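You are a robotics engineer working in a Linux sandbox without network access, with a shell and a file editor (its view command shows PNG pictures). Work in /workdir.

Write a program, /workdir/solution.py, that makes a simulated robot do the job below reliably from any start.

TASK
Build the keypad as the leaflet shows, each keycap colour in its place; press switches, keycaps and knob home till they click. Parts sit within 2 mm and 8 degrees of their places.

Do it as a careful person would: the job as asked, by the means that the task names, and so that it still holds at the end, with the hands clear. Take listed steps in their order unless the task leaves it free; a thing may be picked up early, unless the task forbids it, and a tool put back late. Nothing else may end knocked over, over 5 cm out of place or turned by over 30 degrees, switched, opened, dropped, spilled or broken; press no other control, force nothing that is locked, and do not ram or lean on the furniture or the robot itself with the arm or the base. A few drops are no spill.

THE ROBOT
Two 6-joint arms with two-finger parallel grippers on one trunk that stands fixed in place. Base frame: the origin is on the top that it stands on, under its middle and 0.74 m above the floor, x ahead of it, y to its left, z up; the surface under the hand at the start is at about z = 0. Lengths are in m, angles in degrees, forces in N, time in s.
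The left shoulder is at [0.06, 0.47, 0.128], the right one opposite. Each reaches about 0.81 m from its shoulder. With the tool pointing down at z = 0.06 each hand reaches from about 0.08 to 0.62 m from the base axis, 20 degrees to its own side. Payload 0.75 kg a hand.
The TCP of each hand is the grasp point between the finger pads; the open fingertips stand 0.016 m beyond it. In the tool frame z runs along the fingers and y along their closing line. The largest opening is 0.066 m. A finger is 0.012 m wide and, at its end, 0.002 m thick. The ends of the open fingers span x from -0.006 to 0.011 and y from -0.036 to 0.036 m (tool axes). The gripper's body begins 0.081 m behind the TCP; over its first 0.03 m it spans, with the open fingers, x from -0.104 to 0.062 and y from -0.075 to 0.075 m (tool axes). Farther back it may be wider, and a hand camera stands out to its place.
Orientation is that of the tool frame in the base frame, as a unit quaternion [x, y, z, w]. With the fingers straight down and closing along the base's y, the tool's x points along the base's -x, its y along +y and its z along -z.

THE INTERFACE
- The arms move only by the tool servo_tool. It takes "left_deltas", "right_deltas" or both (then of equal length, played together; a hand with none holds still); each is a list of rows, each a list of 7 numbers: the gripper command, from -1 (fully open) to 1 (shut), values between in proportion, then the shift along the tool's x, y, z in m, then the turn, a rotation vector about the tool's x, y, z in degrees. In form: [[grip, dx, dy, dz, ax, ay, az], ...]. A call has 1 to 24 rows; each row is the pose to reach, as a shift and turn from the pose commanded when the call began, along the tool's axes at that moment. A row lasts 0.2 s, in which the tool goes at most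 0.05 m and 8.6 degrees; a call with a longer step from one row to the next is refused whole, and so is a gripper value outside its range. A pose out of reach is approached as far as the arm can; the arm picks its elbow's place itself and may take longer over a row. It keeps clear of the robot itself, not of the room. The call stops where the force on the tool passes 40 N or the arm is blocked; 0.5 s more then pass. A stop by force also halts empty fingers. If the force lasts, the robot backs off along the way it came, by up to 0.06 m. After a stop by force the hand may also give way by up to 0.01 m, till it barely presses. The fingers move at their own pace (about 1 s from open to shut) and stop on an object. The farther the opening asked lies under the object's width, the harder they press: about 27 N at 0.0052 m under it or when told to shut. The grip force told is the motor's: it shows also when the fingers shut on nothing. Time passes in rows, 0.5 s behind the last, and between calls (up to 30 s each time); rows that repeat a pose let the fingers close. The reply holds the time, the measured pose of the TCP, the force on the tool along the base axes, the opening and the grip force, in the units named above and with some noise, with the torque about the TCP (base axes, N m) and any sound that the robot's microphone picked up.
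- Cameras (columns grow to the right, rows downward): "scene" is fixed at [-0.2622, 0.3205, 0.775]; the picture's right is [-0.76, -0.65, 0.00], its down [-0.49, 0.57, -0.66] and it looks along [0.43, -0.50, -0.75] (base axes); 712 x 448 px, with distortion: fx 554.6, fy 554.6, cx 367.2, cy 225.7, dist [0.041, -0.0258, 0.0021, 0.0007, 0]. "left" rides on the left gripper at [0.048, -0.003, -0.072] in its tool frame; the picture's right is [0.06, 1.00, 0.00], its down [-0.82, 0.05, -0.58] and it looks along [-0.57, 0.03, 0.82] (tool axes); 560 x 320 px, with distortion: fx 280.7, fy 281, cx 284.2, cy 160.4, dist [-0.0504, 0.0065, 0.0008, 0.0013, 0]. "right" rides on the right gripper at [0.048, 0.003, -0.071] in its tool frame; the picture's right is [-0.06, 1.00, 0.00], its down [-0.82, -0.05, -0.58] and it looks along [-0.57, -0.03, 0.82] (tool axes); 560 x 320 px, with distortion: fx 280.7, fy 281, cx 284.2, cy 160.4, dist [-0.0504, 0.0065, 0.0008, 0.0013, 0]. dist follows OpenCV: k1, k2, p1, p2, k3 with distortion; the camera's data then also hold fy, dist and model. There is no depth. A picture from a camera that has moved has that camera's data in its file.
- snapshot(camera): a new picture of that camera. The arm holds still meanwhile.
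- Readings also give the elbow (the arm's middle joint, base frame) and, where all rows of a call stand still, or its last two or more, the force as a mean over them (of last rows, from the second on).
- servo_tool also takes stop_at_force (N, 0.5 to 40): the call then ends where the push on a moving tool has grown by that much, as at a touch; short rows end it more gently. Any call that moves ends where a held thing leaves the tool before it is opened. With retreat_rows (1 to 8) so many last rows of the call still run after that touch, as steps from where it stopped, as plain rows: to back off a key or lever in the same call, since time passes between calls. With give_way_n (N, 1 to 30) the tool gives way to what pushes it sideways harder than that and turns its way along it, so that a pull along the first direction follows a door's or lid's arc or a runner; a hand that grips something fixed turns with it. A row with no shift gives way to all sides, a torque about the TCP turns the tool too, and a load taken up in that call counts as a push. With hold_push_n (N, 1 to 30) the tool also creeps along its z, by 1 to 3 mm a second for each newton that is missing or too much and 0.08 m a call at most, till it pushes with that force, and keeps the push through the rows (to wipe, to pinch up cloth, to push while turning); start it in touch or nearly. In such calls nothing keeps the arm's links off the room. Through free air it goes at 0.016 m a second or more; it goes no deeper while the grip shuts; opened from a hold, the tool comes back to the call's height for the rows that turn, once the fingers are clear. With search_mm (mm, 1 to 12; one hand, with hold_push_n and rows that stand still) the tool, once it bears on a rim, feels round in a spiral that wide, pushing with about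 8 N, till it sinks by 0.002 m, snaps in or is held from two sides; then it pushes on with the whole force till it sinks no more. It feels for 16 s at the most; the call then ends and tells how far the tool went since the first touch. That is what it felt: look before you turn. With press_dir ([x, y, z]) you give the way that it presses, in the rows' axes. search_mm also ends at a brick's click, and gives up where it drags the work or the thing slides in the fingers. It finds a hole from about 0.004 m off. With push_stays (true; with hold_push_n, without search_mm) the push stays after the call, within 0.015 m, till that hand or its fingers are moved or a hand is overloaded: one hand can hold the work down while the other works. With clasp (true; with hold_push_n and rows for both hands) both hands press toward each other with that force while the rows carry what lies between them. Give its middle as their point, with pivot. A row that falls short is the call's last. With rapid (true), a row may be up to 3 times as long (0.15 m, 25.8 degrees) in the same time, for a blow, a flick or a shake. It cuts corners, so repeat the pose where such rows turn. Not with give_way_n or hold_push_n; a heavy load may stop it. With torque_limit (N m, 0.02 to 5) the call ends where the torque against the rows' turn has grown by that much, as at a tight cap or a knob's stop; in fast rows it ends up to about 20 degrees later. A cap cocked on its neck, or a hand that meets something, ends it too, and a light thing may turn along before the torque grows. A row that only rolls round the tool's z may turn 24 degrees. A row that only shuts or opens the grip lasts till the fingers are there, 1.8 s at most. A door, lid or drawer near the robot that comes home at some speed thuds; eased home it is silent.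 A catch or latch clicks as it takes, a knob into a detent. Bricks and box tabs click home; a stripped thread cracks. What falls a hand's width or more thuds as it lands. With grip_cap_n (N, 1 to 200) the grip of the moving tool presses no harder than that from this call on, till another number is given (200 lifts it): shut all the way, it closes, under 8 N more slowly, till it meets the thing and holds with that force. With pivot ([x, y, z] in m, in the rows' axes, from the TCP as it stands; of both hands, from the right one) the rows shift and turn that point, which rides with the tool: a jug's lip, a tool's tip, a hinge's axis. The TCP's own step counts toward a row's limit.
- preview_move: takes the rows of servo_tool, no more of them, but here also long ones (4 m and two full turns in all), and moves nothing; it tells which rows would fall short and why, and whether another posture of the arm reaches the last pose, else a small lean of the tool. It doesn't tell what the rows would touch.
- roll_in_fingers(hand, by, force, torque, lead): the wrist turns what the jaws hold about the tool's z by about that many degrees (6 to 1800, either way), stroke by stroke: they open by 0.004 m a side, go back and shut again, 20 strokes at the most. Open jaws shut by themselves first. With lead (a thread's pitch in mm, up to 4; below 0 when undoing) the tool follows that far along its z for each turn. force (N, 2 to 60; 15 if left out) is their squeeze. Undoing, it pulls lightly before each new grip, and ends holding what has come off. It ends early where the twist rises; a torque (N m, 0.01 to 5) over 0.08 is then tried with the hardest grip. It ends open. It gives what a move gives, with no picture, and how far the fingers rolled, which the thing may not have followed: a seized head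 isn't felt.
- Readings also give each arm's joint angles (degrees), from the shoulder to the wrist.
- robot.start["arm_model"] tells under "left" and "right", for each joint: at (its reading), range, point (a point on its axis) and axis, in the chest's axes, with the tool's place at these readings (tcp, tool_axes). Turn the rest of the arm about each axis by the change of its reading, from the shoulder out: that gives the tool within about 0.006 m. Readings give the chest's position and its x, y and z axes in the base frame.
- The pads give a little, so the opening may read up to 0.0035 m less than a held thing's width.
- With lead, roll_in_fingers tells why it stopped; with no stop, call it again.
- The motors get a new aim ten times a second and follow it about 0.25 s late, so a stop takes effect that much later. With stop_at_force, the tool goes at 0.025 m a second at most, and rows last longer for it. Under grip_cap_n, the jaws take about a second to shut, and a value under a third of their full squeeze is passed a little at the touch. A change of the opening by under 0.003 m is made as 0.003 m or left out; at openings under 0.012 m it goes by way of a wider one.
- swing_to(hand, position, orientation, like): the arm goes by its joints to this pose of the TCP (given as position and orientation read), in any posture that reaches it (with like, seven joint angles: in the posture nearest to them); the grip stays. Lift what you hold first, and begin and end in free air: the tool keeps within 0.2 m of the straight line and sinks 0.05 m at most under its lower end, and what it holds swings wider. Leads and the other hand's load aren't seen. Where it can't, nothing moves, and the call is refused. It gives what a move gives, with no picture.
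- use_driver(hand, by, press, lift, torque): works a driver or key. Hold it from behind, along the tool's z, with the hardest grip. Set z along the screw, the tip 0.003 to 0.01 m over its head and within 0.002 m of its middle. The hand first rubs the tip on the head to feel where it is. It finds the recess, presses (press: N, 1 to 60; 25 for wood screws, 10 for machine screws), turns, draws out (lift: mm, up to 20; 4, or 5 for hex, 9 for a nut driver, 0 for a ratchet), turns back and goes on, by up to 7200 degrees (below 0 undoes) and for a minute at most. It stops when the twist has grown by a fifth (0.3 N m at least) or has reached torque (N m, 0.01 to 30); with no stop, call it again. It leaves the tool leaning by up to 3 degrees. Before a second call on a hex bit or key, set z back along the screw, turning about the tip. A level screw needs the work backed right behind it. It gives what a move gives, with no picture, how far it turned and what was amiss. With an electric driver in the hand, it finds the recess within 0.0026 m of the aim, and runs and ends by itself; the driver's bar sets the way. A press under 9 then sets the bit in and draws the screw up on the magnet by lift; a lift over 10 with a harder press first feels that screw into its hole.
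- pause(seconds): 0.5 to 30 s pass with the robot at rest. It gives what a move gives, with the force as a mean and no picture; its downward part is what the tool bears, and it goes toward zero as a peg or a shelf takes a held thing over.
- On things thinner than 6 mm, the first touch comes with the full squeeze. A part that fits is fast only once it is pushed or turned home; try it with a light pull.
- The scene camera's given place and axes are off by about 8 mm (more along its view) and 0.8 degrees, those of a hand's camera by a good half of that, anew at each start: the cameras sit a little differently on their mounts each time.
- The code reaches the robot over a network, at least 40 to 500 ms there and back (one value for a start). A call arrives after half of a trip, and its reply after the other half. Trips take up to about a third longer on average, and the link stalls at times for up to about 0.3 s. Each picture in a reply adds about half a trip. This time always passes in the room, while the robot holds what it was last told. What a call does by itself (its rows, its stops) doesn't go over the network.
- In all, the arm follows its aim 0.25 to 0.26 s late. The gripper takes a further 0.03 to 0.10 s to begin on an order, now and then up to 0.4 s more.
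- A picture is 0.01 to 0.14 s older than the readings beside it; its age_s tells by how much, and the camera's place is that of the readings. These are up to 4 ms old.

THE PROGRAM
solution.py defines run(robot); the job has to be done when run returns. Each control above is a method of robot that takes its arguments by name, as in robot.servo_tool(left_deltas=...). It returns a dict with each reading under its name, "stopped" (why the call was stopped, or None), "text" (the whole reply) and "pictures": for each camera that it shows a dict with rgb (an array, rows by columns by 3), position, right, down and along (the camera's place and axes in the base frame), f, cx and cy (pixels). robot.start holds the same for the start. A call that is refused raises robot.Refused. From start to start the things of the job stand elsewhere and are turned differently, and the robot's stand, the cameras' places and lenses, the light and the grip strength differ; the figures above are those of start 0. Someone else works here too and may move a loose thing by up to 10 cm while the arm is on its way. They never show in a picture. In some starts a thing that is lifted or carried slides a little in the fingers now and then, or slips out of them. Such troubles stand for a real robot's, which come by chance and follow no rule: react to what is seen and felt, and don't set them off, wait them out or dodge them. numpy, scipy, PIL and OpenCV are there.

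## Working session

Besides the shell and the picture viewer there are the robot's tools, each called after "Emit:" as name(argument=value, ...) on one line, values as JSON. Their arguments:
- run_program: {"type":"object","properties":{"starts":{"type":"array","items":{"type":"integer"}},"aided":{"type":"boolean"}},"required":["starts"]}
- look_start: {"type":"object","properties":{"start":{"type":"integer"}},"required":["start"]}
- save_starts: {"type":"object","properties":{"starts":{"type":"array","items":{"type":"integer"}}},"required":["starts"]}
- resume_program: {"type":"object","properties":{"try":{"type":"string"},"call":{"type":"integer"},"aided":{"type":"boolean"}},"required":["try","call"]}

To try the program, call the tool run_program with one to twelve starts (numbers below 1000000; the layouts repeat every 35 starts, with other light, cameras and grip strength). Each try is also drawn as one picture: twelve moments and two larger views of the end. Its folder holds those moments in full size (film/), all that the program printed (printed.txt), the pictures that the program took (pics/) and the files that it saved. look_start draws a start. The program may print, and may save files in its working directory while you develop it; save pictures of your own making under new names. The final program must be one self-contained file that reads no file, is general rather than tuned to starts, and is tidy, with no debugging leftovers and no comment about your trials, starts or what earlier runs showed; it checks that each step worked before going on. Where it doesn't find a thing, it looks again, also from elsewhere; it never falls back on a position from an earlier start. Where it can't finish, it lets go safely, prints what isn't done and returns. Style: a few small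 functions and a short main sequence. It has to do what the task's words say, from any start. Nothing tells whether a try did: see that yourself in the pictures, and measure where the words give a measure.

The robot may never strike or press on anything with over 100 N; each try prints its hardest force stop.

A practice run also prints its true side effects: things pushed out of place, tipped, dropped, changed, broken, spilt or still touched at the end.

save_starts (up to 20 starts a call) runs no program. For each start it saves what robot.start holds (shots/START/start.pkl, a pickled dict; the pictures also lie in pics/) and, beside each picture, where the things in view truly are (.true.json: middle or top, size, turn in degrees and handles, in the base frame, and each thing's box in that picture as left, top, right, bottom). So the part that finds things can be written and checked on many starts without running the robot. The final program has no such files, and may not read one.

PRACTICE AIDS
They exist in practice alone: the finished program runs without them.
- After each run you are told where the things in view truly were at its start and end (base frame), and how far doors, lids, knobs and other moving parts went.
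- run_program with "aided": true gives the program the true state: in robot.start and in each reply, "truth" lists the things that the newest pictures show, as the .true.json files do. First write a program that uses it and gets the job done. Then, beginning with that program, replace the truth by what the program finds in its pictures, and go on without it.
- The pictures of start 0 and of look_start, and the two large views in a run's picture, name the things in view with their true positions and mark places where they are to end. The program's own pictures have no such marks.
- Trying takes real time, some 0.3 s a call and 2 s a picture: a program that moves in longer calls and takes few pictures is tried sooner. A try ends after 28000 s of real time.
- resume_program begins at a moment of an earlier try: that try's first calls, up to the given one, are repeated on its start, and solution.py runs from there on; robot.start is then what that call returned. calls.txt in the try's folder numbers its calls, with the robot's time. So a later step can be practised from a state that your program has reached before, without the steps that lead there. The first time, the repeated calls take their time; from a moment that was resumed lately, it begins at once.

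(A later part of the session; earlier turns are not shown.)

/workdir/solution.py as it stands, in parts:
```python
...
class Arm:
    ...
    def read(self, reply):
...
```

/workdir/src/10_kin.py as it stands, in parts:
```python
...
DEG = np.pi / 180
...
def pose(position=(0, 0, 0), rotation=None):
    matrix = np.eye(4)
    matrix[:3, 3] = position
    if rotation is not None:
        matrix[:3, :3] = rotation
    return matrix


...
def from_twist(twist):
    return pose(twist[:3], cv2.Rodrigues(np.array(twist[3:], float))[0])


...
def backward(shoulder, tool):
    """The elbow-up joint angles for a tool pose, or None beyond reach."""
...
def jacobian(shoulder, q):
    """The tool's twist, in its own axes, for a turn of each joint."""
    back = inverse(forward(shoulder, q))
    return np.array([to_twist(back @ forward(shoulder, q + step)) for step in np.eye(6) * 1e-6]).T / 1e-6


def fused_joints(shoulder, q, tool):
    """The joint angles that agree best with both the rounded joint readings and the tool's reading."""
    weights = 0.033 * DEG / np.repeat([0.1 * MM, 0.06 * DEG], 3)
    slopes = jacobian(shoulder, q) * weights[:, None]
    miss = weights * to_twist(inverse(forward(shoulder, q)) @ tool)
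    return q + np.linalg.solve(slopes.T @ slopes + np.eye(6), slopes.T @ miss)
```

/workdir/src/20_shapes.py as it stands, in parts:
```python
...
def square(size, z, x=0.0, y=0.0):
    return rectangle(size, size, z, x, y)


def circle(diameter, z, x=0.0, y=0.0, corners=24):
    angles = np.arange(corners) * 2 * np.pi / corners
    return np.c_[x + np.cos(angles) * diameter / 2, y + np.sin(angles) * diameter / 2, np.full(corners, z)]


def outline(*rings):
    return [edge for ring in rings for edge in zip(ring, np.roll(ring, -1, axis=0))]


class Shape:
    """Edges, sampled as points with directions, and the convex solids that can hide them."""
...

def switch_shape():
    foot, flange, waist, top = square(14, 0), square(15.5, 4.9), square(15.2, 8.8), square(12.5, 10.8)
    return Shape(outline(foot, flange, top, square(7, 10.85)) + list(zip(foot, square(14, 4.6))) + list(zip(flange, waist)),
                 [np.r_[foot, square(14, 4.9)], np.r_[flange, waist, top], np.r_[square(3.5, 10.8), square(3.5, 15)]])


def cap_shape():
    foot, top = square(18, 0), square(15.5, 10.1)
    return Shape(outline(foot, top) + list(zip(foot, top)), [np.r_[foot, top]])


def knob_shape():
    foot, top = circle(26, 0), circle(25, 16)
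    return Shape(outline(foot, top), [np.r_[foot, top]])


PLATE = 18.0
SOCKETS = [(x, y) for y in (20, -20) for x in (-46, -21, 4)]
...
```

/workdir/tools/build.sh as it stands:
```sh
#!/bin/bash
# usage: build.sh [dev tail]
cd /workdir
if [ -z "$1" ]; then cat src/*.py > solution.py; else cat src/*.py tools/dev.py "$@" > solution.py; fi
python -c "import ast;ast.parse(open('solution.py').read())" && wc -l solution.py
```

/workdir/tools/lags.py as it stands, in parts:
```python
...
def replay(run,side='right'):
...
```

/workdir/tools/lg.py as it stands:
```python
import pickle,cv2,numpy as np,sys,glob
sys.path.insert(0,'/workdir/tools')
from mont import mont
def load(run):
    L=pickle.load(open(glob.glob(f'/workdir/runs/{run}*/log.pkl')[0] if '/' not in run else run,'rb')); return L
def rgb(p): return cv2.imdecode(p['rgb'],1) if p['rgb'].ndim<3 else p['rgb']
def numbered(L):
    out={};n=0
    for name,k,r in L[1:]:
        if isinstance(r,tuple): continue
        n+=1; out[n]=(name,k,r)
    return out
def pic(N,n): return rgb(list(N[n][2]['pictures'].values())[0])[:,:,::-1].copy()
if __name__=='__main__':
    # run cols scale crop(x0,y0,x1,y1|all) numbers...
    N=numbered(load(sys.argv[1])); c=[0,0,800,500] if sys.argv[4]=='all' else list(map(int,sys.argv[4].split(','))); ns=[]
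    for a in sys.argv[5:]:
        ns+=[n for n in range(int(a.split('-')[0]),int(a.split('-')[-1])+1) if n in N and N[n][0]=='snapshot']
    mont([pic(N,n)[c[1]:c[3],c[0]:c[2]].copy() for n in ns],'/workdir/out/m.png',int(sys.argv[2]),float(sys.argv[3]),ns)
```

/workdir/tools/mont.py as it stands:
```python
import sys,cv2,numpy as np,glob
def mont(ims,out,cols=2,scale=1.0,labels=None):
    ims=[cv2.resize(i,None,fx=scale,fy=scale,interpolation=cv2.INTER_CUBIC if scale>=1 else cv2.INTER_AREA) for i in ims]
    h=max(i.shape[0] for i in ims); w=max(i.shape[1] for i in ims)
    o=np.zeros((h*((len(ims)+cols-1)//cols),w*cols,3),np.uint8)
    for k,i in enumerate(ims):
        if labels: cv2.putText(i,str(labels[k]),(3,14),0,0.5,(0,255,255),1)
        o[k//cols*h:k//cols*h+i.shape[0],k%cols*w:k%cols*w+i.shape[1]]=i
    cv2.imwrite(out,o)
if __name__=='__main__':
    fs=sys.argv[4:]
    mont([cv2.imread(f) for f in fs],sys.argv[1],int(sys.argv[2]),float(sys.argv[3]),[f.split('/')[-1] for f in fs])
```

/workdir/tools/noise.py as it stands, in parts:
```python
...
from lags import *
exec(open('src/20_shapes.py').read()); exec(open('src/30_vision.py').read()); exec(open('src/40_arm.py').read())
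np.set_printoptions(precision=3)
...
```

View /workdir/out/d_switch.png

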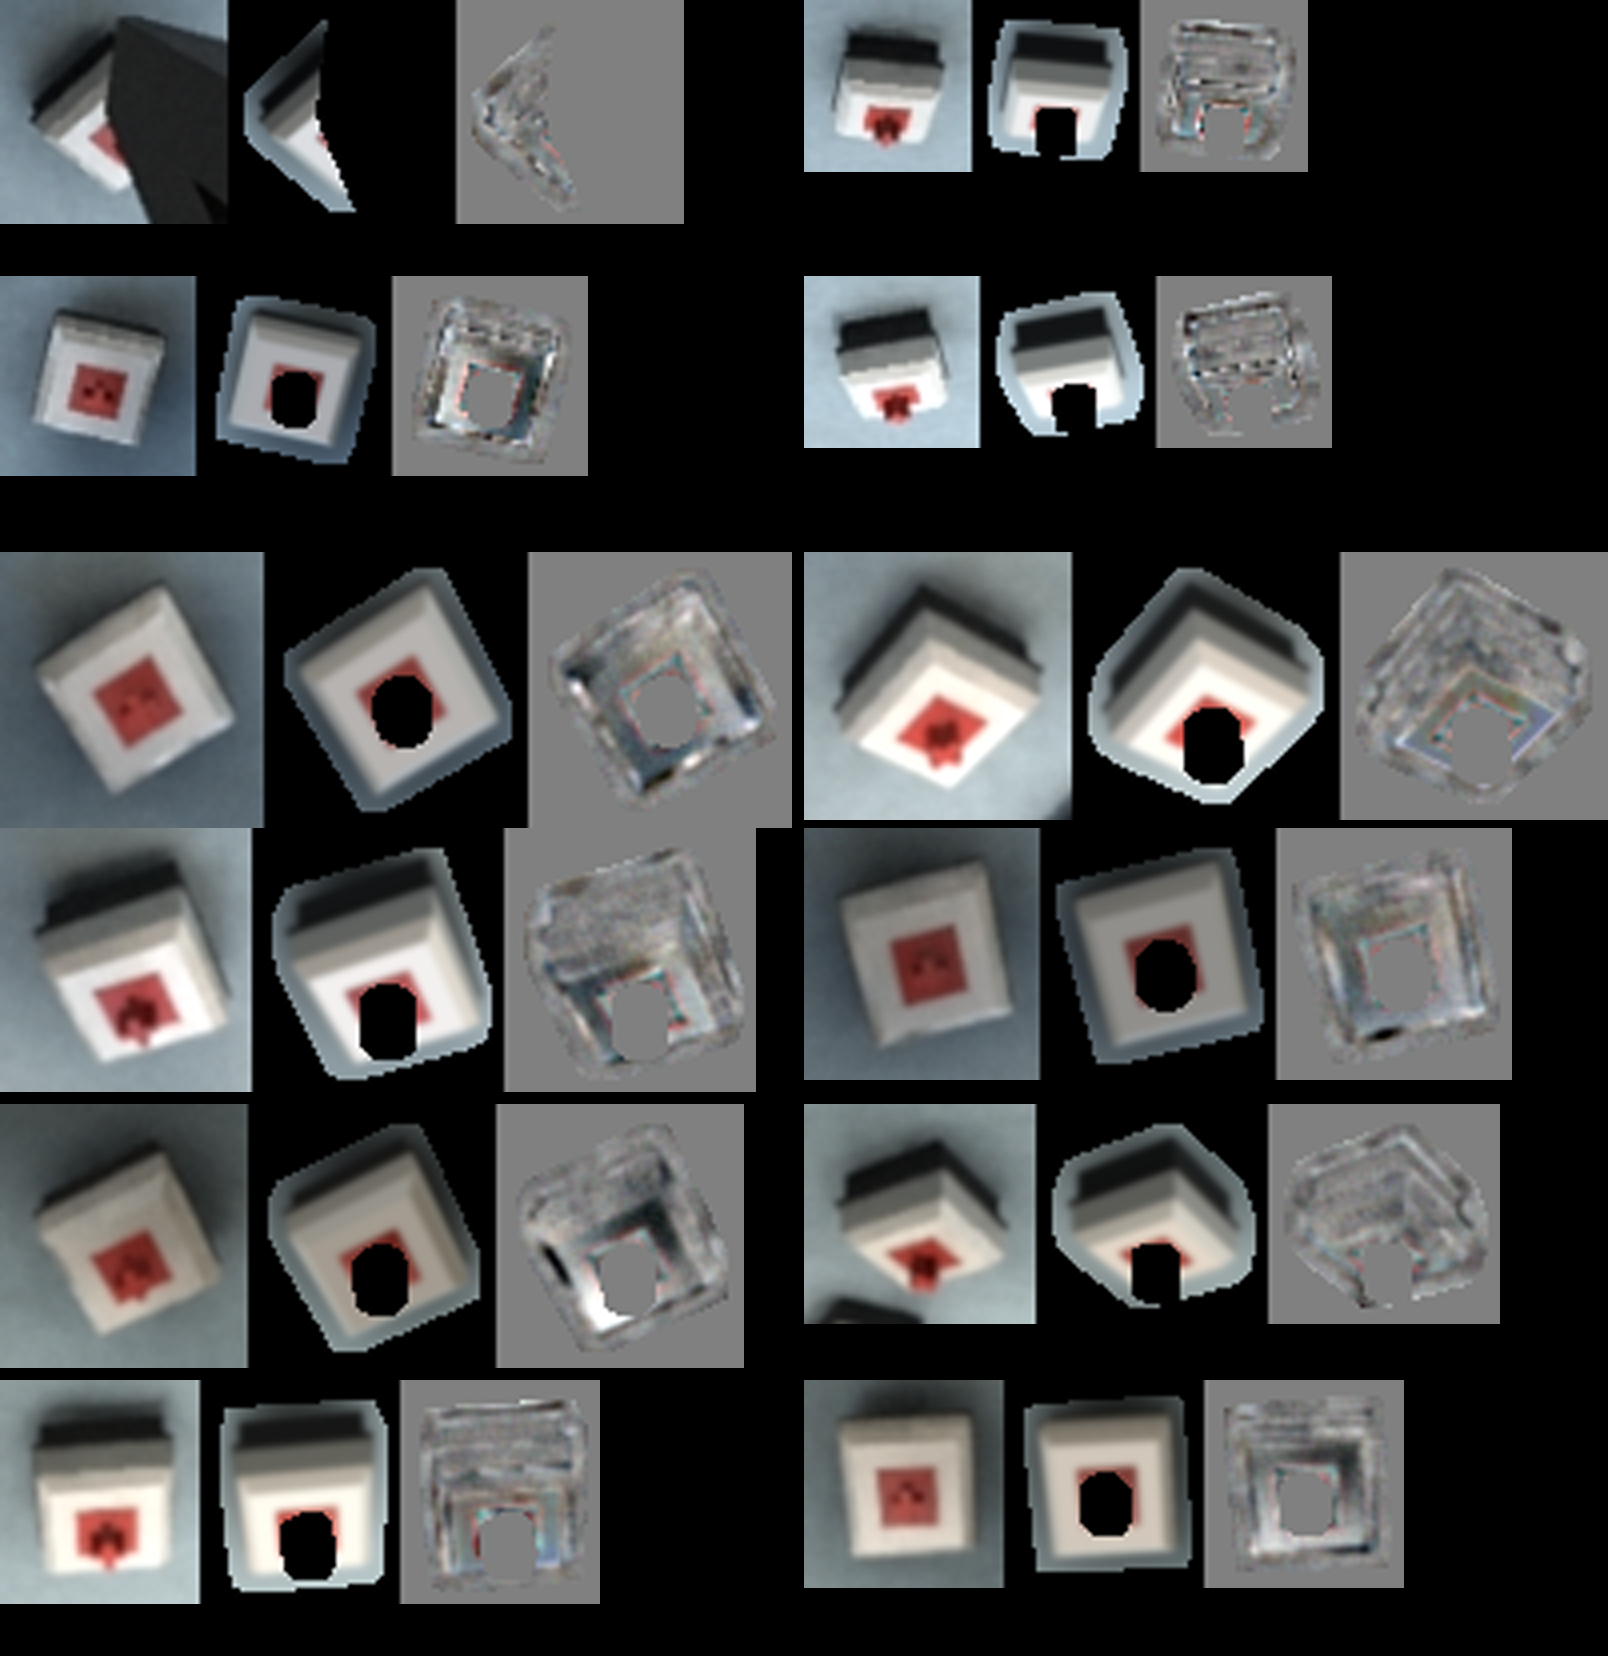

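```bash
cd /workdir; python - <<'E'
s=open('src/20_shapes.py').read()
a=s.index('def switch_shape'); b=s.index('PLATE =')
s=s[:a]+'''def switch_shape():
    foot, skirt, waist, top = square(13.9, 0), square(15, 5.7), square(14.8, 9.4), square(12.4, 11.1)
    return Shape(outline(foot, skirt, waist, top, square(6.9, 11.15)) + list(zip(foot, square(13.9, 4.6))) + list(zip(skirt, waist)),
                 [np.r_[foot, square(13.9, 5.7)], np.r_[skirt, waist, top], np.r_[square(3.5, 11.1), square(3.5, 15)]])


def cap_shape():
    foot, top = square(17.6, 0), square(15.5, 10)
    return Shape(outline(foot, top) + list(zip(foot, top)), [np.r_[foot, top]])


def knob_shape():
    foot, top = circle(26.1, 0), circle(25, 15.8)
    return Shape(outline(foot, top), [np.r_[foot, top]])


'''+s[b:]
open('src/20_shapes.py','w').write(s)
E
cat > tools/replay.py <<'E'
# python tools/replay.py RUN  : feeds a logged run to solution.py
import sys,os; sys.path.insert(0,'/workdir/tools')
from lg import *
class End(BaseException): pass
class Replay:
    class Refused(Exception): pass
    def __init__(s,L,strict=False): s.L=L; s.start=L[0][2]; s.i=0
    def __getattr__(s,name):
        def call(**k):
            j=s.i+1
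            if j>=len(s.L): raise End()
            if s.L[j][0]!=name:
                if name=='servo_tool' and s.i and s.L[s.i][0]=='servo_tool': return dict(s.L[s.i][2],text='')
                while j<len(s.L) and s.L[j][0]!=name: j+=1
                if j>=len(s.L): raise End()
                if j>s.i+2: print('** replay out of step at',s.i,name)
            s.i=j; r=s.L[j][2]
            if isinstance(r,tuple): raise s.Refused(r[1])
            return dict(r,pictures={n:dict(p,rgb=rgb(p)) for n,p in r.get('pictures',{}).items()})
        return call
if __name__=='__main__':
    L=load(sys.argv[1]); os.makedirs('/workdir/out/replay',exist_ok=True); os.chdir('/workdir/out/replay')
    g={'__name__':'sol'}; exec(compile(open('/workdir/solution.py').read(),'/workdir/solution.py','exec'),g)
    try: g['run'](Replay(L))
    except End: print('end of log')
E
tools/build.sh tools/common.py tools/x4.py; export OMP_NUM_THREADS=1; for s in 10 11 34; do python tools/replay.py 014_start$s > out/r$s.txt 2>&1; grep -v "^cal\|POKE" out/r$s.txt | cut -c1-120 | head -32; done
```

```text
813 solution.py
recase
===== key switch [0.326, -0.026, 0.008]
grasp err [-0.21 -0.34  0.03] rpy [0.12 0.34 1.11]
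kin hold [ 0.12 -0.3   5.99] rpy [-179.88   -0.34  178.89]
 137.6 close F [4.4 7.  7.9] w 0.0145 32.8 
held 0.8813559322033898 [ 0.94 -0.06  3.99] rpy [-178.6    -0.22  179.78]
71 high 0.82 0.9 rel [-3.15  1.69 19.37] rpy [-0.17  1.59 -0.62] cam side [-1.  0.]
73 mid False 0.85 rel [ 2.25  5.11 11.53] rpy [-0.34  0.91 -0.53] cam side [-1.  0.]
75 touch False 0.94 rel [ 0.4   3.11 -0.14] rpy [-1.11  1.01 -0.56] cam side [-1.  0.]
z0 -0.13931529977701668 guess [ 0.07 -0.  ]
82  False 0.91 rel [ 0.76  0.52 -1.2 ] rpy [-1.81  1.88 -0.83] cam side [-1.  0.]
89  False 0.93 rel [ 1.12  0.38 -1.02] rpy [-1.12  1.22 -0.94] cam side [-1.  0.]
96  False 0.91 rel [ 0.35 -0.34 -1.24] rpy [-1.72  1.77 -0.76] cam side [-1.  0.]
103  False 0.93 rel [ 0.23  0.54 -1.38] rpy [-1.6   0.93 -0.95] cam side [-1.  0.]
110  False 0.91 rel [ 0.63  0.26 -2.15] rpy [-0.92  1.32 -0.64] cam side [-1.  0.]
117  False 0.92 rel [ 0.72  0.11 -2.62] rpy [-1.04  1.32 -0.29] cam side [-1.  0.]
124  False 0.91 rel [ 0.79  0.61 -1.29] rpy [-1.07  1.19 -1.18] cam side [-1.  0.]
131  False 0.91 rel [-1.61 -0.33 -0.23] rpy [-1.59  1.78 -0.27] cam side [-1.  0.]
138  False 0.93 rel [ 0.6   0.17 -1.84] rpy [-1.03  0.92 -0.75] cam side [-1.  0.]
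145  False 0.93 rel [-0.89 -0.13 -0.47] rpy [-0.83  0.76 -0.58] cam side [-1.  0.]
152  False 0.91 rel [-1.22 -0.99 -0.52] rpy [-1.05  1.2  -0.75] cam side [-1.  0.]
159  False 0.93 rel [ 0.77  0.05 -1.7 ] rpy [-1.44  1.64 -0.56] cam side [-1.  0.]
166  False 0.92 rel [ 0.97 -0.37 -1.09] rpy [-0.97  1.1  -0.8 ] cam side [-1.  0.]
173  False 0.92 rel [ 0.55 -0.24 -1.21] rpy [-1.19  1.4  -0.62] cam side [-1.  0.]
180  False 0.93 rel [ 0.47 -1.1  -0.49] rpy [-1.23  1.24 -0.91] cam side [-1.  0.]
187  False 0.93 rel [-0.54 -0.03 -0.51] rpy [-1.42  1.63 -0.6 ] cam side [-1.  0.]
194  False 0.92 rel [-1.16 -0.67 -0.56] rpy [-1.54  1.64 -0.57] cam side [-1.  0.]
201  False 0.92 rel [ 1.6   0.46 -0.72] rpy [-0.79  0.81 -0.65] cam side [-1.  0.]
208  False 0.92 rel [-0.85 -1.01 -0.44] rpy [-1.32  1.77 -0.78] cam side [-1.  0.]
215  False 0.92 rel [-1.01  0.29 -0.45] rpy [-1.32  1.35 -0.77] cam side [-1.  0.]
222  False 0.92 rel [-1.33 -1.33 -0.45] rpy [-1.45  1.68 -0.31] cam side [-1.  0.]
229  False 0.91 rel [-1.37 -1.36 -0.57] rpy [-1.56  1.83 -0.63] cam side [-1.  0.]
recase
===== key switch [0.249, 0.055, 0.008]
grasp err [-0.87 -0.4   0.49] rpy [-0.06  0.1   0.13]
kin hold [0.37 0.84 5.52] rpy [179.94  -0.1  -90.13]
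 166.5 close F [2.  4.8 7.8] w 0.0145 33.0 
held 0.5932203389830508 [ 0.1  -0.08  3.38] rpy [-179.36   -0.79  -89.6 ]
89 high 0.78 0.82 rel [ 3.52  1.19 25.37] rpy [-0.23 -5.75 -1.07] cam side [ 1. -0.]
91 mid False 0.67 rel [1.84 3.34 8.89] rpy [-0.99 -5.99 -0.32] cam side [1. 0.]
93 touch False 0.72 rel [2.48 3.09 0.42] rpy [-1.02 -6.26 -0.3 ] cam side [1. 0.]
z0 0.4221764594322559 guess [ 0.21 -0.  ]
100  False 0.8 rel [-0.48 -0.81  0.8 ] rpy [-0.56 -5.32  0.07] cam side [1. 0.]
107  False 0.78 rel [ 0.52 -0.09 -1.04] rpy [-1.44 -7.21 -0.34] cam side [1. 0.]
114  False 0.81 rel [ 1.22 -0.08 -1.09] rpy [-0.98 -6.5  -0.19] cam side [1. 0.]
121  False 0.82 rel [ 1.41 -0.77 -0.14] rpy [-0.92 -6.11 -0.56] cam side [ 1. -0.]
128  False 0.81 rel [-0.87 -0.24  3.76] rpy [-0.78 -5.5  -0.31] cam side [1. 0.]
135  False 0.81 rel [-1.62  0.59  2.19] rpy [-0.76 -5.5  -0.14] cam side [1. 0.]
142  False 0.82 rel [ 0.7  -0.1  -1.26] rpy [-1.1  -6.43 -0.02] cam side [1. 0.]
149  False 0.82 rel [ 0.78 -0.14 -0.91] rpy [-1.13 -6.38 -0.67] cam side [ 1. -0.]
156  False 0.81 rel [ 0.71  0.35 -0.1 ] rpy [-0.83 -5.67 -0.54] cam side [ 1. -0.]
163  False 0.83 rel [-0.42  0.02 -0.87] rpy [-1.06 -6.   -0.2 ] cam side [1. 0.]
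170  False 0.81 rel [ 1.11  0.2  -0.1 ] rpy [-1.06 -5.97 -0.15] cam side [1. 0.]
177  False 0.8 rel [ 0.21 -0.36 -1.66] rpy [-0.83 -5.59 -0.06] cam side [1. 0.]
184  False 0.82 rel [ 0.73 -0.52 -1.18] rpy [-0.85 -5.91 -0.41] cam side [ 1. -0.]
191  False 0.85 rel [ 1.12  0.17 -0.73] rpy [-1.38 -6.33 -0.24] cam side [1. 0.]
198  False 0.78 rel [-0.46 -0.4  -1.71] rpy [-0.79 -5.43 -0.14] cam side [1. 0.]
205  False 0.8 rel [ 1.35 -1.77 -0.07] rpy [-0.82 -5.74 -0.05] cam side [1. 0.]
212  False 0.82 rel [ 1.37 -0.46 -1.16] rpy [-1.23 -6.45 -0.06] cam side [1. 0.]
219  False 0.79 rel [ 0.19 -0.33  0.7 ] rpy [-1.08 -6.04 -0.04] cam side [1. 0.]
226  False 0.81 rel [ 1.09 -0.7  -0.22] rpy [-0.9  -5.94 -0.39] cam side [ 1. -0.]
233  False 0.8 rel [1.65 0.01 0.51] rpy [-1.13 -6.25 -0.21] cam side [1. 0.]
240  False 0.8 rel [ 2.36 -0.49 -1.  ] rpy [-1.12 -6.4  -0.15] cam side [1. 0.]
247  False 0.79 rel [ 1.95  0.16 -0.69] rpy [-1.14 -6.5  -0.07] cam side [1. 0.]
recase
===== key switch [0.425, -0.275, 0.008]
grasp err [-1.16 -0.37  0.06] rpy [0.1  0.   0.32]
kin hold [-1.16  0.37  5.94] rpy [-179.9    -0.     -0.32]
 174.7 close F [2.4 1.2 8.1] w 0.0146 33.0 
held 0.873015873015873 [-1.61  0.    6.19] rpy [-178.55    0.23   -0.64]
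91 high 0.78 0.89 rel [ 0.26 -0.57 22.74] rpy [-1.78  0.23  0.75] cam side [ 1. -0.]
93 mid False 0.85 rel [0.61 3.   5.86] rpy [-1.44  0.26  0.8 ] cam side [ 1. -0.]
95 touch False 0.87 rel [ 1.36  3.18 -0.57] rpy [-1.26  0.24  0.83] cam side [ 1. -0.]
z0 -0.574457113022609 guess [-0.29  0.  ]
102  False 0.83 rel [-0.71 -0.32 -2.36] rpy [-1.02  0.07  0.86] cam side [ 1. -0.]
109  False 0.86 rel [-0.41  0.21 -1.48] rpy [-0.85  0.33  0.96] cam side [1. 0.]
116  False 0.87 rel [ 0.38 -1.04 -0.68] rpy [-1.58 -0.36  0.85] cam side [ 1. -0.]
123  False 0.89 rel [-1.   -0.61 -0.16] rpy [0.   0.91 0.82] cam side [ 1. -0.]
130  False 0.86 rel [ 0.88  0.42 -0.64] rpy [-1.17  0.15  0.95] cam side [1. 0.]
137  False 0.86 rel [-0.28 -0.35 -1.52] rpy [-1.14  0.21  1.52] cam side [1. 0.]
144  False 0.82 rel [-0.29  0.26 -1.29] rpy [-1.44  0.22  0.69] cam side [ 1. -0.]
151  False 0.87 rel [ 0.42 -0.92 -0.71] rpy [-0.95  0.45  1.25] cam side [1. 0.]
158  False 0.87 rel [ 0.1   0.24 -1.55] rpy [-0.31  0.73  0.96] cam side [1. 0.]
165  False 0.88 rel [ 1.1  -0.67 -1.53] rpy [-1.55 -0.3   1.04] cam side [1. 0.]
172  False 0.92 rel [ 1.15 -0.55 -1.32] rpy [-0.98  0.07  1.05] cam side [1. 0.]
179  False 0.85 rel [-1.05 -0.09 -3.19] rpy [-1.17  0.08  0.69] cam side [ 1. -0.]
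186  False 0.83 rel [-1.04 -0.07 -3.25] rpy [-0.88  0.35  1.41] cam side [1. 0.]
193  False 0.86 rel [ 0.47 -0.55 -1.59] rpy [-0.75  0.42  0.95] cam side [1. 0.]
200  False 0.86 rel [ 0.86  0.07 -1.44] rpy [-1.43 -0.26  0.81] cam side [ 1. -0.]
207  False 0.84 rel [ 0.19 -0.43 -1.56] rpy [-1.58 -0.3   0.81] cam side [ 1. -0.]
214  False 0.88 rel [ 0.99 -0.56 -1.56] rpy [-1.28 -0.05  0.8 ] cam side [ 1. -0.]
221  False 0.87 rel [-1.52  1.36 -0.64] rpy [-0.77  0.35  0.89] cam side [ 1. -0.]
228  False 0.83 rel [-0.59 -0.07 -2.44] rpy [-0.98  0.26  1.14] cam side [1. 0.]
235  False 0.9 rel [ 0.81 -0.59 -1.52] rpy [-0.54  0.73  1.07] cam side [1. 0.]
242  False 0.86 rel [-0.01 -0.2  -1.66] rpy [-0.92  0.18  0.9 ] cam side [ 1. -0.]
249  False 0.86 rel [ 0.53 -2.24 -0.65] rpy [-1.39 -0.18  0.96] cam side [1. 0.]
```

```bash
cd /workdir; python tools/lg.py 014_start11 3 4 210,80,350,220 84-93; cp out/m.png out/m1.png; python tools/lg.py 014_start10 3 4 210,80,350,220 62-75; cp out/m.png out/m2.png
```

```text
(no output)
```

View /workdir/out/m1.png

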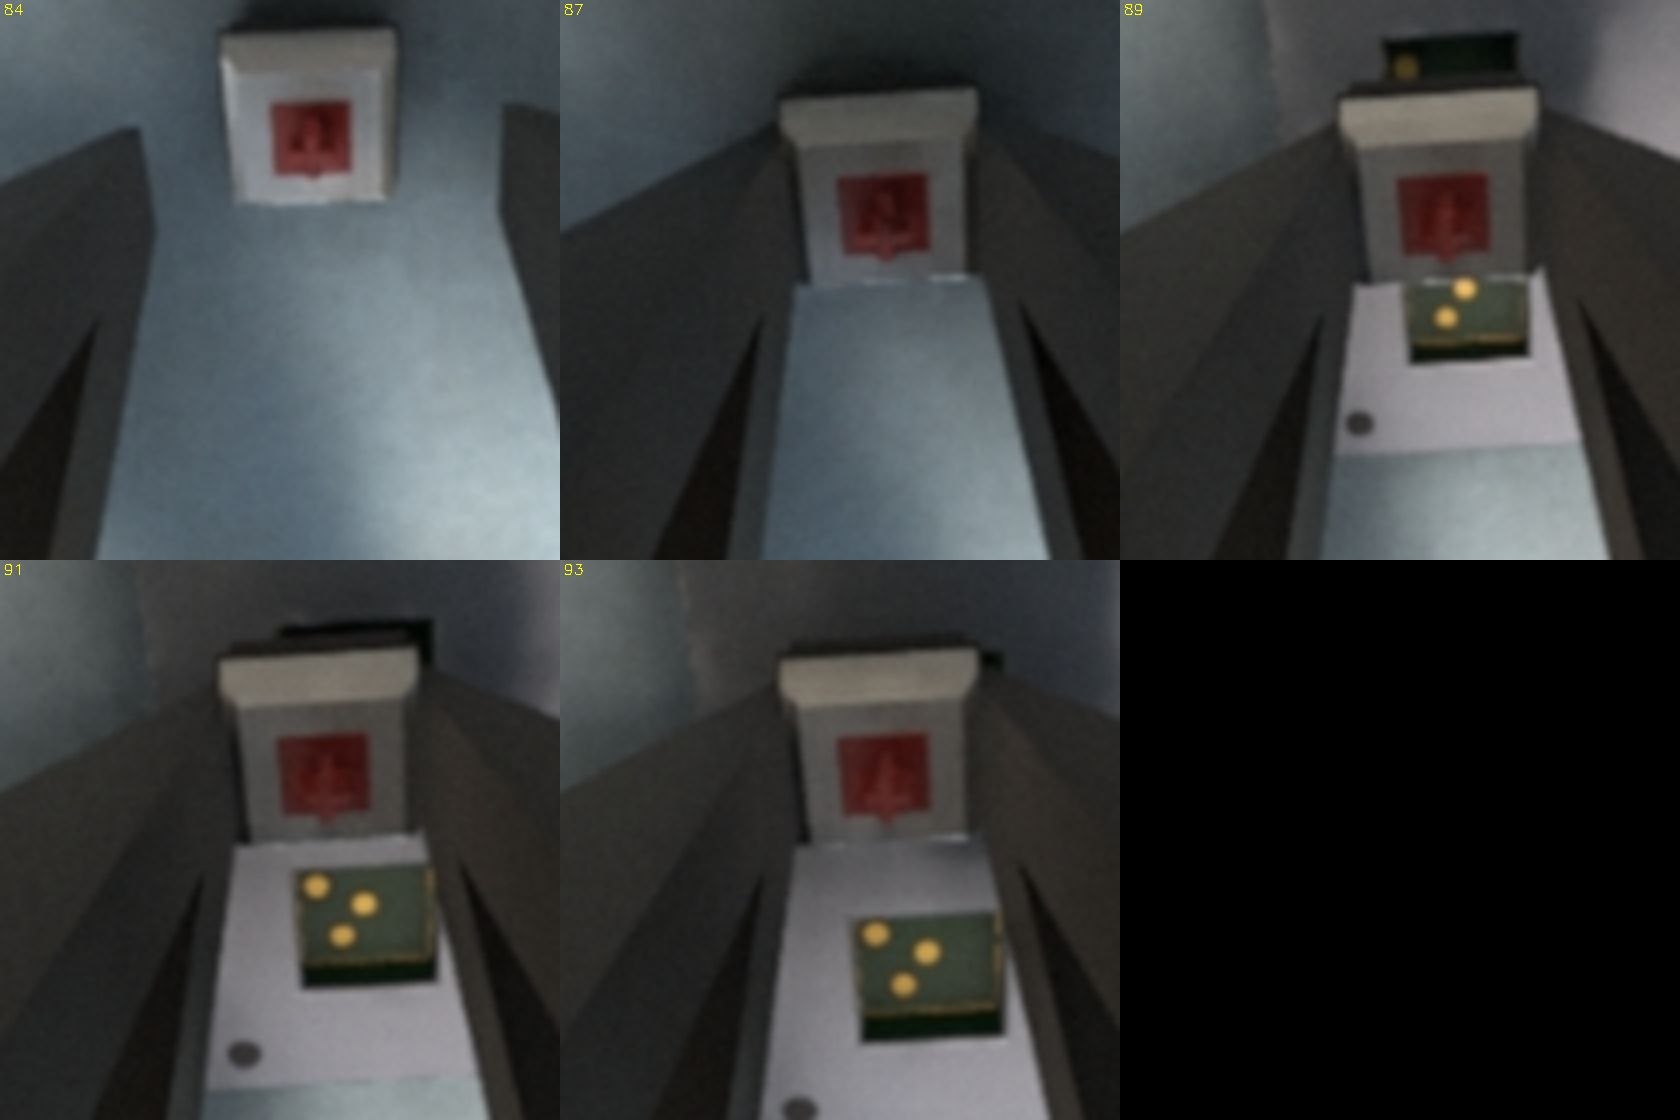

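```bash
cd /workdir; cat tools/plot.py | head -30; cat > tools/stiff.py <<'E'
import sys; sys.path.insert(0,'/workdir/tools')
from lg import *
from plot import scat
exec(''.join(open(f).read() for f in sorted(glob.glob('/workdir/src/*.py'))))
np.set_printoptions(suppress=True, linewidth=200, precision=2)
sh=np.array([.06,-.47,.128])
for run in sys.argv[1:]:
    L=load(run); cmd=None; D=[]
    for name,k,r in L[1:]:
        if isinstance(r,tuple): continue
        if name=='swing_to' and k['hand']=='right': cmd=pose(k['position'],Rotation.from_quat(k['orientation']).as_matrix())
        elif name=='servo_tool' and 'right_deltas' in k and cmd is not None:
            row=np.array(k['right_deltas'][-1]); cmd=cmd@from_twist(np.r_[row[1:4],np.radians(row[4:])])
            if r['stopped']: cmd=None; continue
            T=pose(r['right_position'],Rotation.from_quat(r['right_orientation']).as_matrix()); q=fused_joints(sh,np.radians(np.delete(r['right_joint angles'],2)),T)
            w=np.r_[T[:3,:3].T@r['right_wrist_force'],T[:3,:3].T@r['right_torque']]
            D.append(np.r_[(backward(sh,cmd)-q)/DEG,-jacobian(sh,q).T@w,q])
    D=np.array(D); print(run,len(D))
    for j in range(6):
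        A=np.c_[D[:,j],np.ones(len(D)),np.sin(D[:,13]+.2),np.sin(D[:,13]+D[:,14])]; c=np.linalg.lstsq(A,D[:,6+j],rcond=None)[0]
        print(' j',j+1,'Nm/deg, offs',c,'resid',np.std(A@c-D[:,6+j]).round(3),'range',D[:,j].min().round(2),D[:,j].max().round(2), 'tau',D[:,6+j].min().round(2),D[:,6+j].max().round(2))
E
python tools/stiff.py 014_start10 014_start11 014_start34
```

```text
import cv2,numpy as np
COL=[(200,90,0),(0,0,220),(0,150,0),(160,0,160),(0,140,200),(90,90,90)]
def scat(x,y,c=None,size=(560,480),eq=False,title='',r=2):
    x=np.asarray(x,float);y=np.asarray(y,float); c=np.zeros(len(x),int) if c is None else c
    im=np.full((size[1],size[0],3),255,np.uint8); lo=np.array([x.min(),y.min()]); hi=np.array([x.max(),y.max()]); s=(np.array(size)-60)/np.maximum(hi-lo,1e-9)
    if eq: s[:]=s.min()
    f=lambda a,b:(int(45+(a-lo[0])*s[0]),int(size[1]-30-(b-lo[1])*s[1]))
    for k in(0,1):
        st=10**np.floor(np.log10(max(hi[k]-lo[k],1e-9)/4)); st*=[m for m in(1,2,5,10) if (hi[k]-lo[k])/(st*m)<10][0]
        for v in np.arange(np.ceil(lo[k]/st),np.floor(hi[k]/st)+1)*st:
            a,b=(f(v,lo[1]),f(v,hi[1])) if k==0 else (f(lo[0],v),f(hi[0],v)); cv2.line(im,a,b,(215,215,215)); cv2.putText(im,'%g'%round(v,5),(a[0]-12,a[1]+16) if k==0 else (2,a[1]+4),0,.38,(0,0,0))
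    for a,b,k in zip(x,y,c): cv2.circle(im,f(a,b),r,COL[int(k)%6],-1)
    cv2.putText(im,title,(50,14),0,.5,(0,0,0)); return im
014_start10 180
 j 1 Nm/deg, offs [ 0.91 -0.23  0.06  0.21] resid 0.268 range -0.38 0.33 tau -0.71 0.91
 j 2 Nm/deg, offs [ 2.    2.07  3.92 -2.08] resid 1.32 range -2.47 0.32 tau -3.37 5.82
 j 3 Nm/deg, offs [ 5.35 -6.65 -2.5   9.83] resid 1.382 range -1.31 0.69 tau -4.82 5.32
 j 4 Nm/deg, offs [-0.08  0.1  -0.27  0.01] resid 0.146 range -0.57 0.54 tau -0.45 0.54
 j 5 Nm/deg, offs [ 0.3  -2.86  0.17  2.94] resid 1.071 range -0.98 0.59 tau -3.0 2.84
 j 6 Nm/deg, offs [ 0.01  0.06 -0.01 -0.07] resid 0.036 range -0.66 0.68 tau -0.08 0.13
014_start11 190
 j 1 Nm/deg, offs [ 1.24  0.17  0.27 -0.41] resid 0.327 range -0.34 0.31 tau -1.43 1.09
 j 2 Nm/deg, offs [-0.06  9.6   0.63 -9.77] resid 2.715 range -3.58 0.06 tau -4.6 9.6
 j 3 Nm/deg, offs [ 6.71 -1.98 -1.92  4.53] resid 2.679 range -1.48 1.42 tau -6.96 8.96
 j 4 Nm/deg, offs [-0.23  0.29  0.09 -0.35] resid 0.172 range -0.51 0.58 tau -0.61 0.67
 j 5 Nm/deg, offs [-5.91 -4.06 -0.53  4.11] resid 2.658 range -0.98 0.82 tau -5.36 6.13
 j 6 Nm/deg, offs [ 0.03 -0.08 -0.02  0.09] resid 0.03 range -0.48 0.79 tau -0.08 0.08
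014_start34 192
 j 1 Nm/deg, offs [ 0.95  1.34  0.19 -1.64] resid 0.333 range -0.44 0.43 tau -1.42 1.17
 j 2 Nm/deg, offs [ 1.84  6.18  2.99 -6.45] resid 1.186 range -2.33 0.41 tau -3.32 6.16
 j 3 Nm/deg, offs [ 5.04  1.1  -0.25  0.38] resid 1.245 range -1.07 0.58 tau -4.84 6.03
 j 4 Nm/deg, offs [-0.31 -0.53 -0.07  0.66] resid 0.193 range -0.65 0.72 tau -0.74 0.57
 j 5 Nm/deg, offs [ 0.19 -0.13 -0.34  0.27] resid 0.97 range -0.96 0.59 tau -2.82 2.66
 j 6 Nm/deg, offs [ 0.01  0.11 -0.01 -0.12] resid 0.032 range -0.76 0.74 tau -0.08 0.08
```

```bash
cd /workdir; python - <<'E'
s=open('tools/stiff.py').read()
s=s[:s.index("            w=np.r_")]+'''            Ji=-np.linalg.inv(jacobian(sh,q)).T; Ji=np.r_[T[:3,:3]@Ji[:3],T[:3,:3]@Ji[3:]]
            a,b,c=np.sin(q[1]+.2),np.sin(q[1]+q[2]),np.sin(q[1]+q[2]+q[4])
            A=np.c_[Ji*(backward(sh,cmd)-q)/DEG,Ji[:,1]*a,Ji[:,1]*b,Ji[:,2]*b,Ji[:,4]*c]
            D.append((A,np.r_[r['right_wrist_force'],r['right_torque']]))
    A=np.array([d[0] for d in D]); y=np.array([d[1] for d in D]); print(run,len(D))
    for sl in (slice(0,3),slice(3,6)):
        AA=A[:,sl].reshape(-1,A.shape[2]); yy=y[:,sl].ravel(); c=np.linalg.lstsq(AA,yy,rcond=None)[0]
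        print(c,'resid',(AA@c-yy).reshape(-1,3).std(0),'signal',y[:,sl].std(0))
'''
open('tools/stiff.py','w').write(s)
E
python tools/stiff.py 014_start10 014_start11 014_start34
```

```text
014_start10 180
[ 1.13  1.78  2.78  0.1   0.67 -0.23  1.72  1.57  0.89 -1.43] resid [2.13 3.61 2.28] signal [3.06 5.09 5.06]
[ 0.16 -0.29  0.27  0.05  0.23 -0.    0.13 -0.69 -0.06 -0.44] resid [0.15 0.11 0.04] signal [0.27 0.18 0.06]
014_start11 190
[ 1.28  1.29  2.51  1.61 -2.55 -0.5   2.49  0.73  1.09 -4.28] resid [4.69 7.45 3.3 ] signal [ 9.55 15.02  4.18]
[ 0.11 -0.05  0.16  0.14  0.09 -0.03  0.49 -0.89 -0.13 -0.32] resid [0.19 0.13 0.05] signal [0.27 0.19 0.06]
014_start34 192
[ 1.11  1.78  2.96 -0.02  0.8  -0.18  2.16  1.05  1.24  0.34] resid [2.71 2.29 2.29] signal [4.13 3.44 5.09]
[ 0.03 -0.31  0.45  0.    0.11  0.01 -0.37 -0.32  0.14 -0.42] resid [0.09 0.11 0.03] signal [0.19 0.22 0.07]
```

```bash
cd /workdir; python - <<'E'
import sys; sys.path.insert(0,'tools')
from lg import *
for run in ('014_start10','014_start11','014_start34','011_start10','011_start11','011_start26','011_start34'):
    N=numbered(load(run)); last=None
    for n,(name,k,r) in N.items():
        if name=='servo_tool' and 'right_deltas' in k:
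            if last and k['right_deltas'][-1][0]==1 and last[1]['right_deltas'][-1][0]<1: print(run,n,last[2]['right_position'],r['right_position'],round(r['time_s']-last[2]['time_s'],2),r['right_gripper_width'])
            last=(name,k,r)
m=load('014_start10')[0][2]['arm_model']['right']; print(m)
E
```

```text
014_start10 68 [0.3286, -0.0213, 0.0224] [0.329, -0.0213, 0.0207] 1.4 0.0145
014_start11 86 [0.244, 0.066, 0.022] [0.244, 0.0654, 0.0197] 1.1 0.0145
014_start34 88 [0.4297, -0.2741, 0.0224] [0.43, -0.2739, 0.0221] 1.2 0.0146
011_start11 31 [0.1584, -0.1673, 0.0227] [0.1583, -0.1674, 0.0224] 1.1 0.0145
011_start11 53 [0.2084, 0.0846, 0.0239] [0.2079, 0.0843, 0.0219] 1.3 0.0145
011_start11 75 [0.2427, 0.0666, 0.0214] [0.2429, 0.0667, 0.0211] 1.4 0.0145
011_start11 98 [0.2304, -0.1481, 0.0189] [0.2303, -0.1487, 0.0185] 1.3 0.0163
011_start11 118 [0.3868, -0.1957, 0.0184] [0.3864, -0.1963, 0.0164] 1.3 0.0166
011_start11 138 [0.1696, -0.0736, 0.019] [0.1693, -0.0739, 0.0174] 1.3 0.0166
011_start11 158 [0.3346, -0.2767, 0.0225] [0.3342, -0.277, 0.0215] 1.2 0.025
011_start34 29 [0.4546, -0.0612, 0.0219] [0.455, -0.0617, 0.0215] 1.0 0.0146
011_start34 51 [0.255, -0.0004, 0.0238] [0.2542, -0.0017, 0.0207] 1.2 0.0146
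011_start34 73 [0.3282, -0.0219, 0.0225] [0.3283, -0.0218, 0.0216] 1.2 0.0146
011_start34 95 [0.4641, -0.2786, 0.0231] [0.4641, -0.2786, 0.0229] 1.2 0.0134
011_start34 117 [0.2501, -0.3406, 0.02] [0.2495, -0.3404, 0.0195] 1.0 0.0162
011_start34 137 [0.175, -0.1281, 0.0187] [0.1741, -0.128, 0.0181] 1.2 0.0165
011_start34 157 [0.2172, -0.173, 0.0193] [0.217, -0.1735, 0.0177] 1.4 0.0165
011_start34 177 [0.3285, -0.114, 0.0224] [0.328, -0.1147, 0.0212] 1.2 0.0249
{'at': [36.91, -6.8, 0.0, 79.88, 0.0, 107.52, 36.75], 'range': [[-175.0, 175.0], [-104.0, 70.0], [0.0, 0.0], [2.0, 178.0], [-175.0, 175.0], [-105.0, 126.0], [-175.0, 175.0]], 'point': [[0.06, -0.47, -0.048], [0.06, -0.47, 0.0], [0.06, -0.47, 0.0], [0.0789, -0.4558, 0.305], [0.2319, -0.3409, 0.3632], [0.3084, -0.2834, 0.3923], [0.3075, -0.2841, 0.2875]], 'axis': [[0.0, 0.0, 1.0], [-0.6006, 0.7995, 0.0], [0.0, 0.0, 0.0], [-0.6006, 0.7995, 0.0], [0.7649, 0.5746, 0.291], [-0.6006, 0.7996, -0.0001], [-0.0084, -0.0064, -0.9999]], 'slides': [False, False, False, False, False, False, False], 'tcp': [0.3068, -0.2847, 0.1925], 'tool_axes': [[-1.0, -0.002, 0.0076], [-0.002, 1.0, -0.0064], [-0.0076, -0.0064, -1.0]]}
```

```bash
cd /workdir; cat tools/need.py | head -40; python - <<'E'
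import json,glob
for s in range(35):
    t=json.load(open(glob.glob(f'shots/{s}/pics/*scene.true.json')[0])); t=t if isinstance(t,list) else t.get('things',t)
    if s==0: print(t[0])
    c=[a for a in t if a['name']=='keypad case']; n=[a for a in t if any(k in a['name'] for k in('switch','keycap','knob'))]
    print(s,c and (c[0]['centre'][:2],c[0]['yaw']),len(n),end=' | ')
E
```

```text
import pickle,numpy as np,sys,json,glob
exec(open('src/10_kin.py').read())
def things(s):
    out={}
    for f in glob.glob(f'shots/{s}/pics/*.true.json'):
        for t in json.load(open(f))['things']: out[(t['name'],tuple(t['centre']))]=t
    return list(out.values())
def need(p,yaws,side):
    sg=-1 if side=='right' else 1; S=np.array([.06,.47*sg,.128])
    for t in range(0,70,2):
        for y in yaws:
            ok=True
            for h in (0,.04):
                q=backward(S,pointing_down(np.add(p,(0,0,h)),y,t*DEG))
                if q is None or -sg*q[0]>75.5*DEG or q[2]<25*DEG: ok=False
            if ok: return t
    return 99
if __name__=='__main__':
  for s in range(35):
    T=things(s); o=[]; c=''
    for t in T:
        if t['name']=='keypad case':
            M=flat(*t['centre'][:2],t['yaw']*DEG); P=apply(M,np.array([[x,y,40] for y in(20,-20) for x in(-46,-21,4)]+[[43,-10,40]])*MM)
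            ys=t['yaw']*DEG+np.arange(4)*np.pi/2
            c=f"{t['centre'][:2]} {t['yaw']:5.0f} R{[need(p,ys,'right') for p in P]} L{[need(p,ys,'left') for p in P]}"
        elif t['name'] in('key switch','volume knob') or 'keycap' in t['name']:
            ys=t['yaw']*DEG+(np.arange(4)*np.pi/2 if 'knob' not in t['name'] else np.arange(24)*np.pi/12)
            o.append(min(need((*t['centre'][:2],.018),ys,sd) for sd in('right','left')))
    print(s,c.replace(', 99',',-').replace('99','-'),len(o),sorted(v for v in o if v))
{'name': 'keypad case', 'centre': [0.204, 0.176, 0.016], 'size': [0.132, 0.078, 0.032], 'yaw': -168.0, 'tilt': 0, 'foot_top_z': [0.0, 0.032], 'box': [149, 321, 253, 405]}
0 ([0.204, 0.176], -168.0) 13 | 1 ([0.198, -0.243], -177.0) 13 | 2 ([0.276, -0.111], -88.0) 13 | 3 ([0.288, -0.032], -32.0) 13 | 4 ([0.245, -0.143], -174.0) 13 | 5 ([0.25, -0.167], 83.0) 13 | 6 ([0.374, 0.036], 178.0) 13 | 7 ([0.23, -0.033], 24.0) 12 | 8 ([0.27, -0.119], 11.0) 13 | 9 ([0.172, -0.239], 81.0) 13 | 10 ([0.276, -0.117], 20.0) 13 | 11 ([0.337, -0.03], -98.0) 13 | 12 ([0.404, -0.307], 102.0) 13 | 13 ([0.215, -0.334], -36.0) 13 | 14 ([0.203, -0.093], -88.0) 13 | 15 ([0.388, -0.211], 96.0) 13 | 16 ([0.372, -0.15], 142.0) 13 | 17 ([0.25, -0.077], 120.0) 13 | 18 ([0.301, -0.055], 99.0) 13 | 19 ([0.288, -0.123], 84.0) 13 | 20 ([0.216, -0.04], 109.0) 13 | 21 ([0.311, 0.009], -92.0) 12 | 22 ([0.161, 0.005], -161.0) 12 | 23 ([0.149, -0.255], -19.0) 13 | 24 ([0.289, -0.065], 179.0) 13 | 25 ([0.065, -0.159], -2.0) 13 | 26 ([0.307, -0.191], -81.0) 13 | 27 ([0.323, -0.204], -13.0) 13 | 28 ([0.179, 0.04], 156.0) 13 | 29 ([0.037, -0.291], -110.0) 13 | 30 ([0.167, -0.322], -29.0) 13 | 31 ([0.281, -0.107], -127.0) 13 | 32 ([0.134, -0.007], -119.0) 13 | 33 ([0.143, -0.233], 26.0) 13 | 34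 ([0.328, -0.227], -90.0) 13 | 
```

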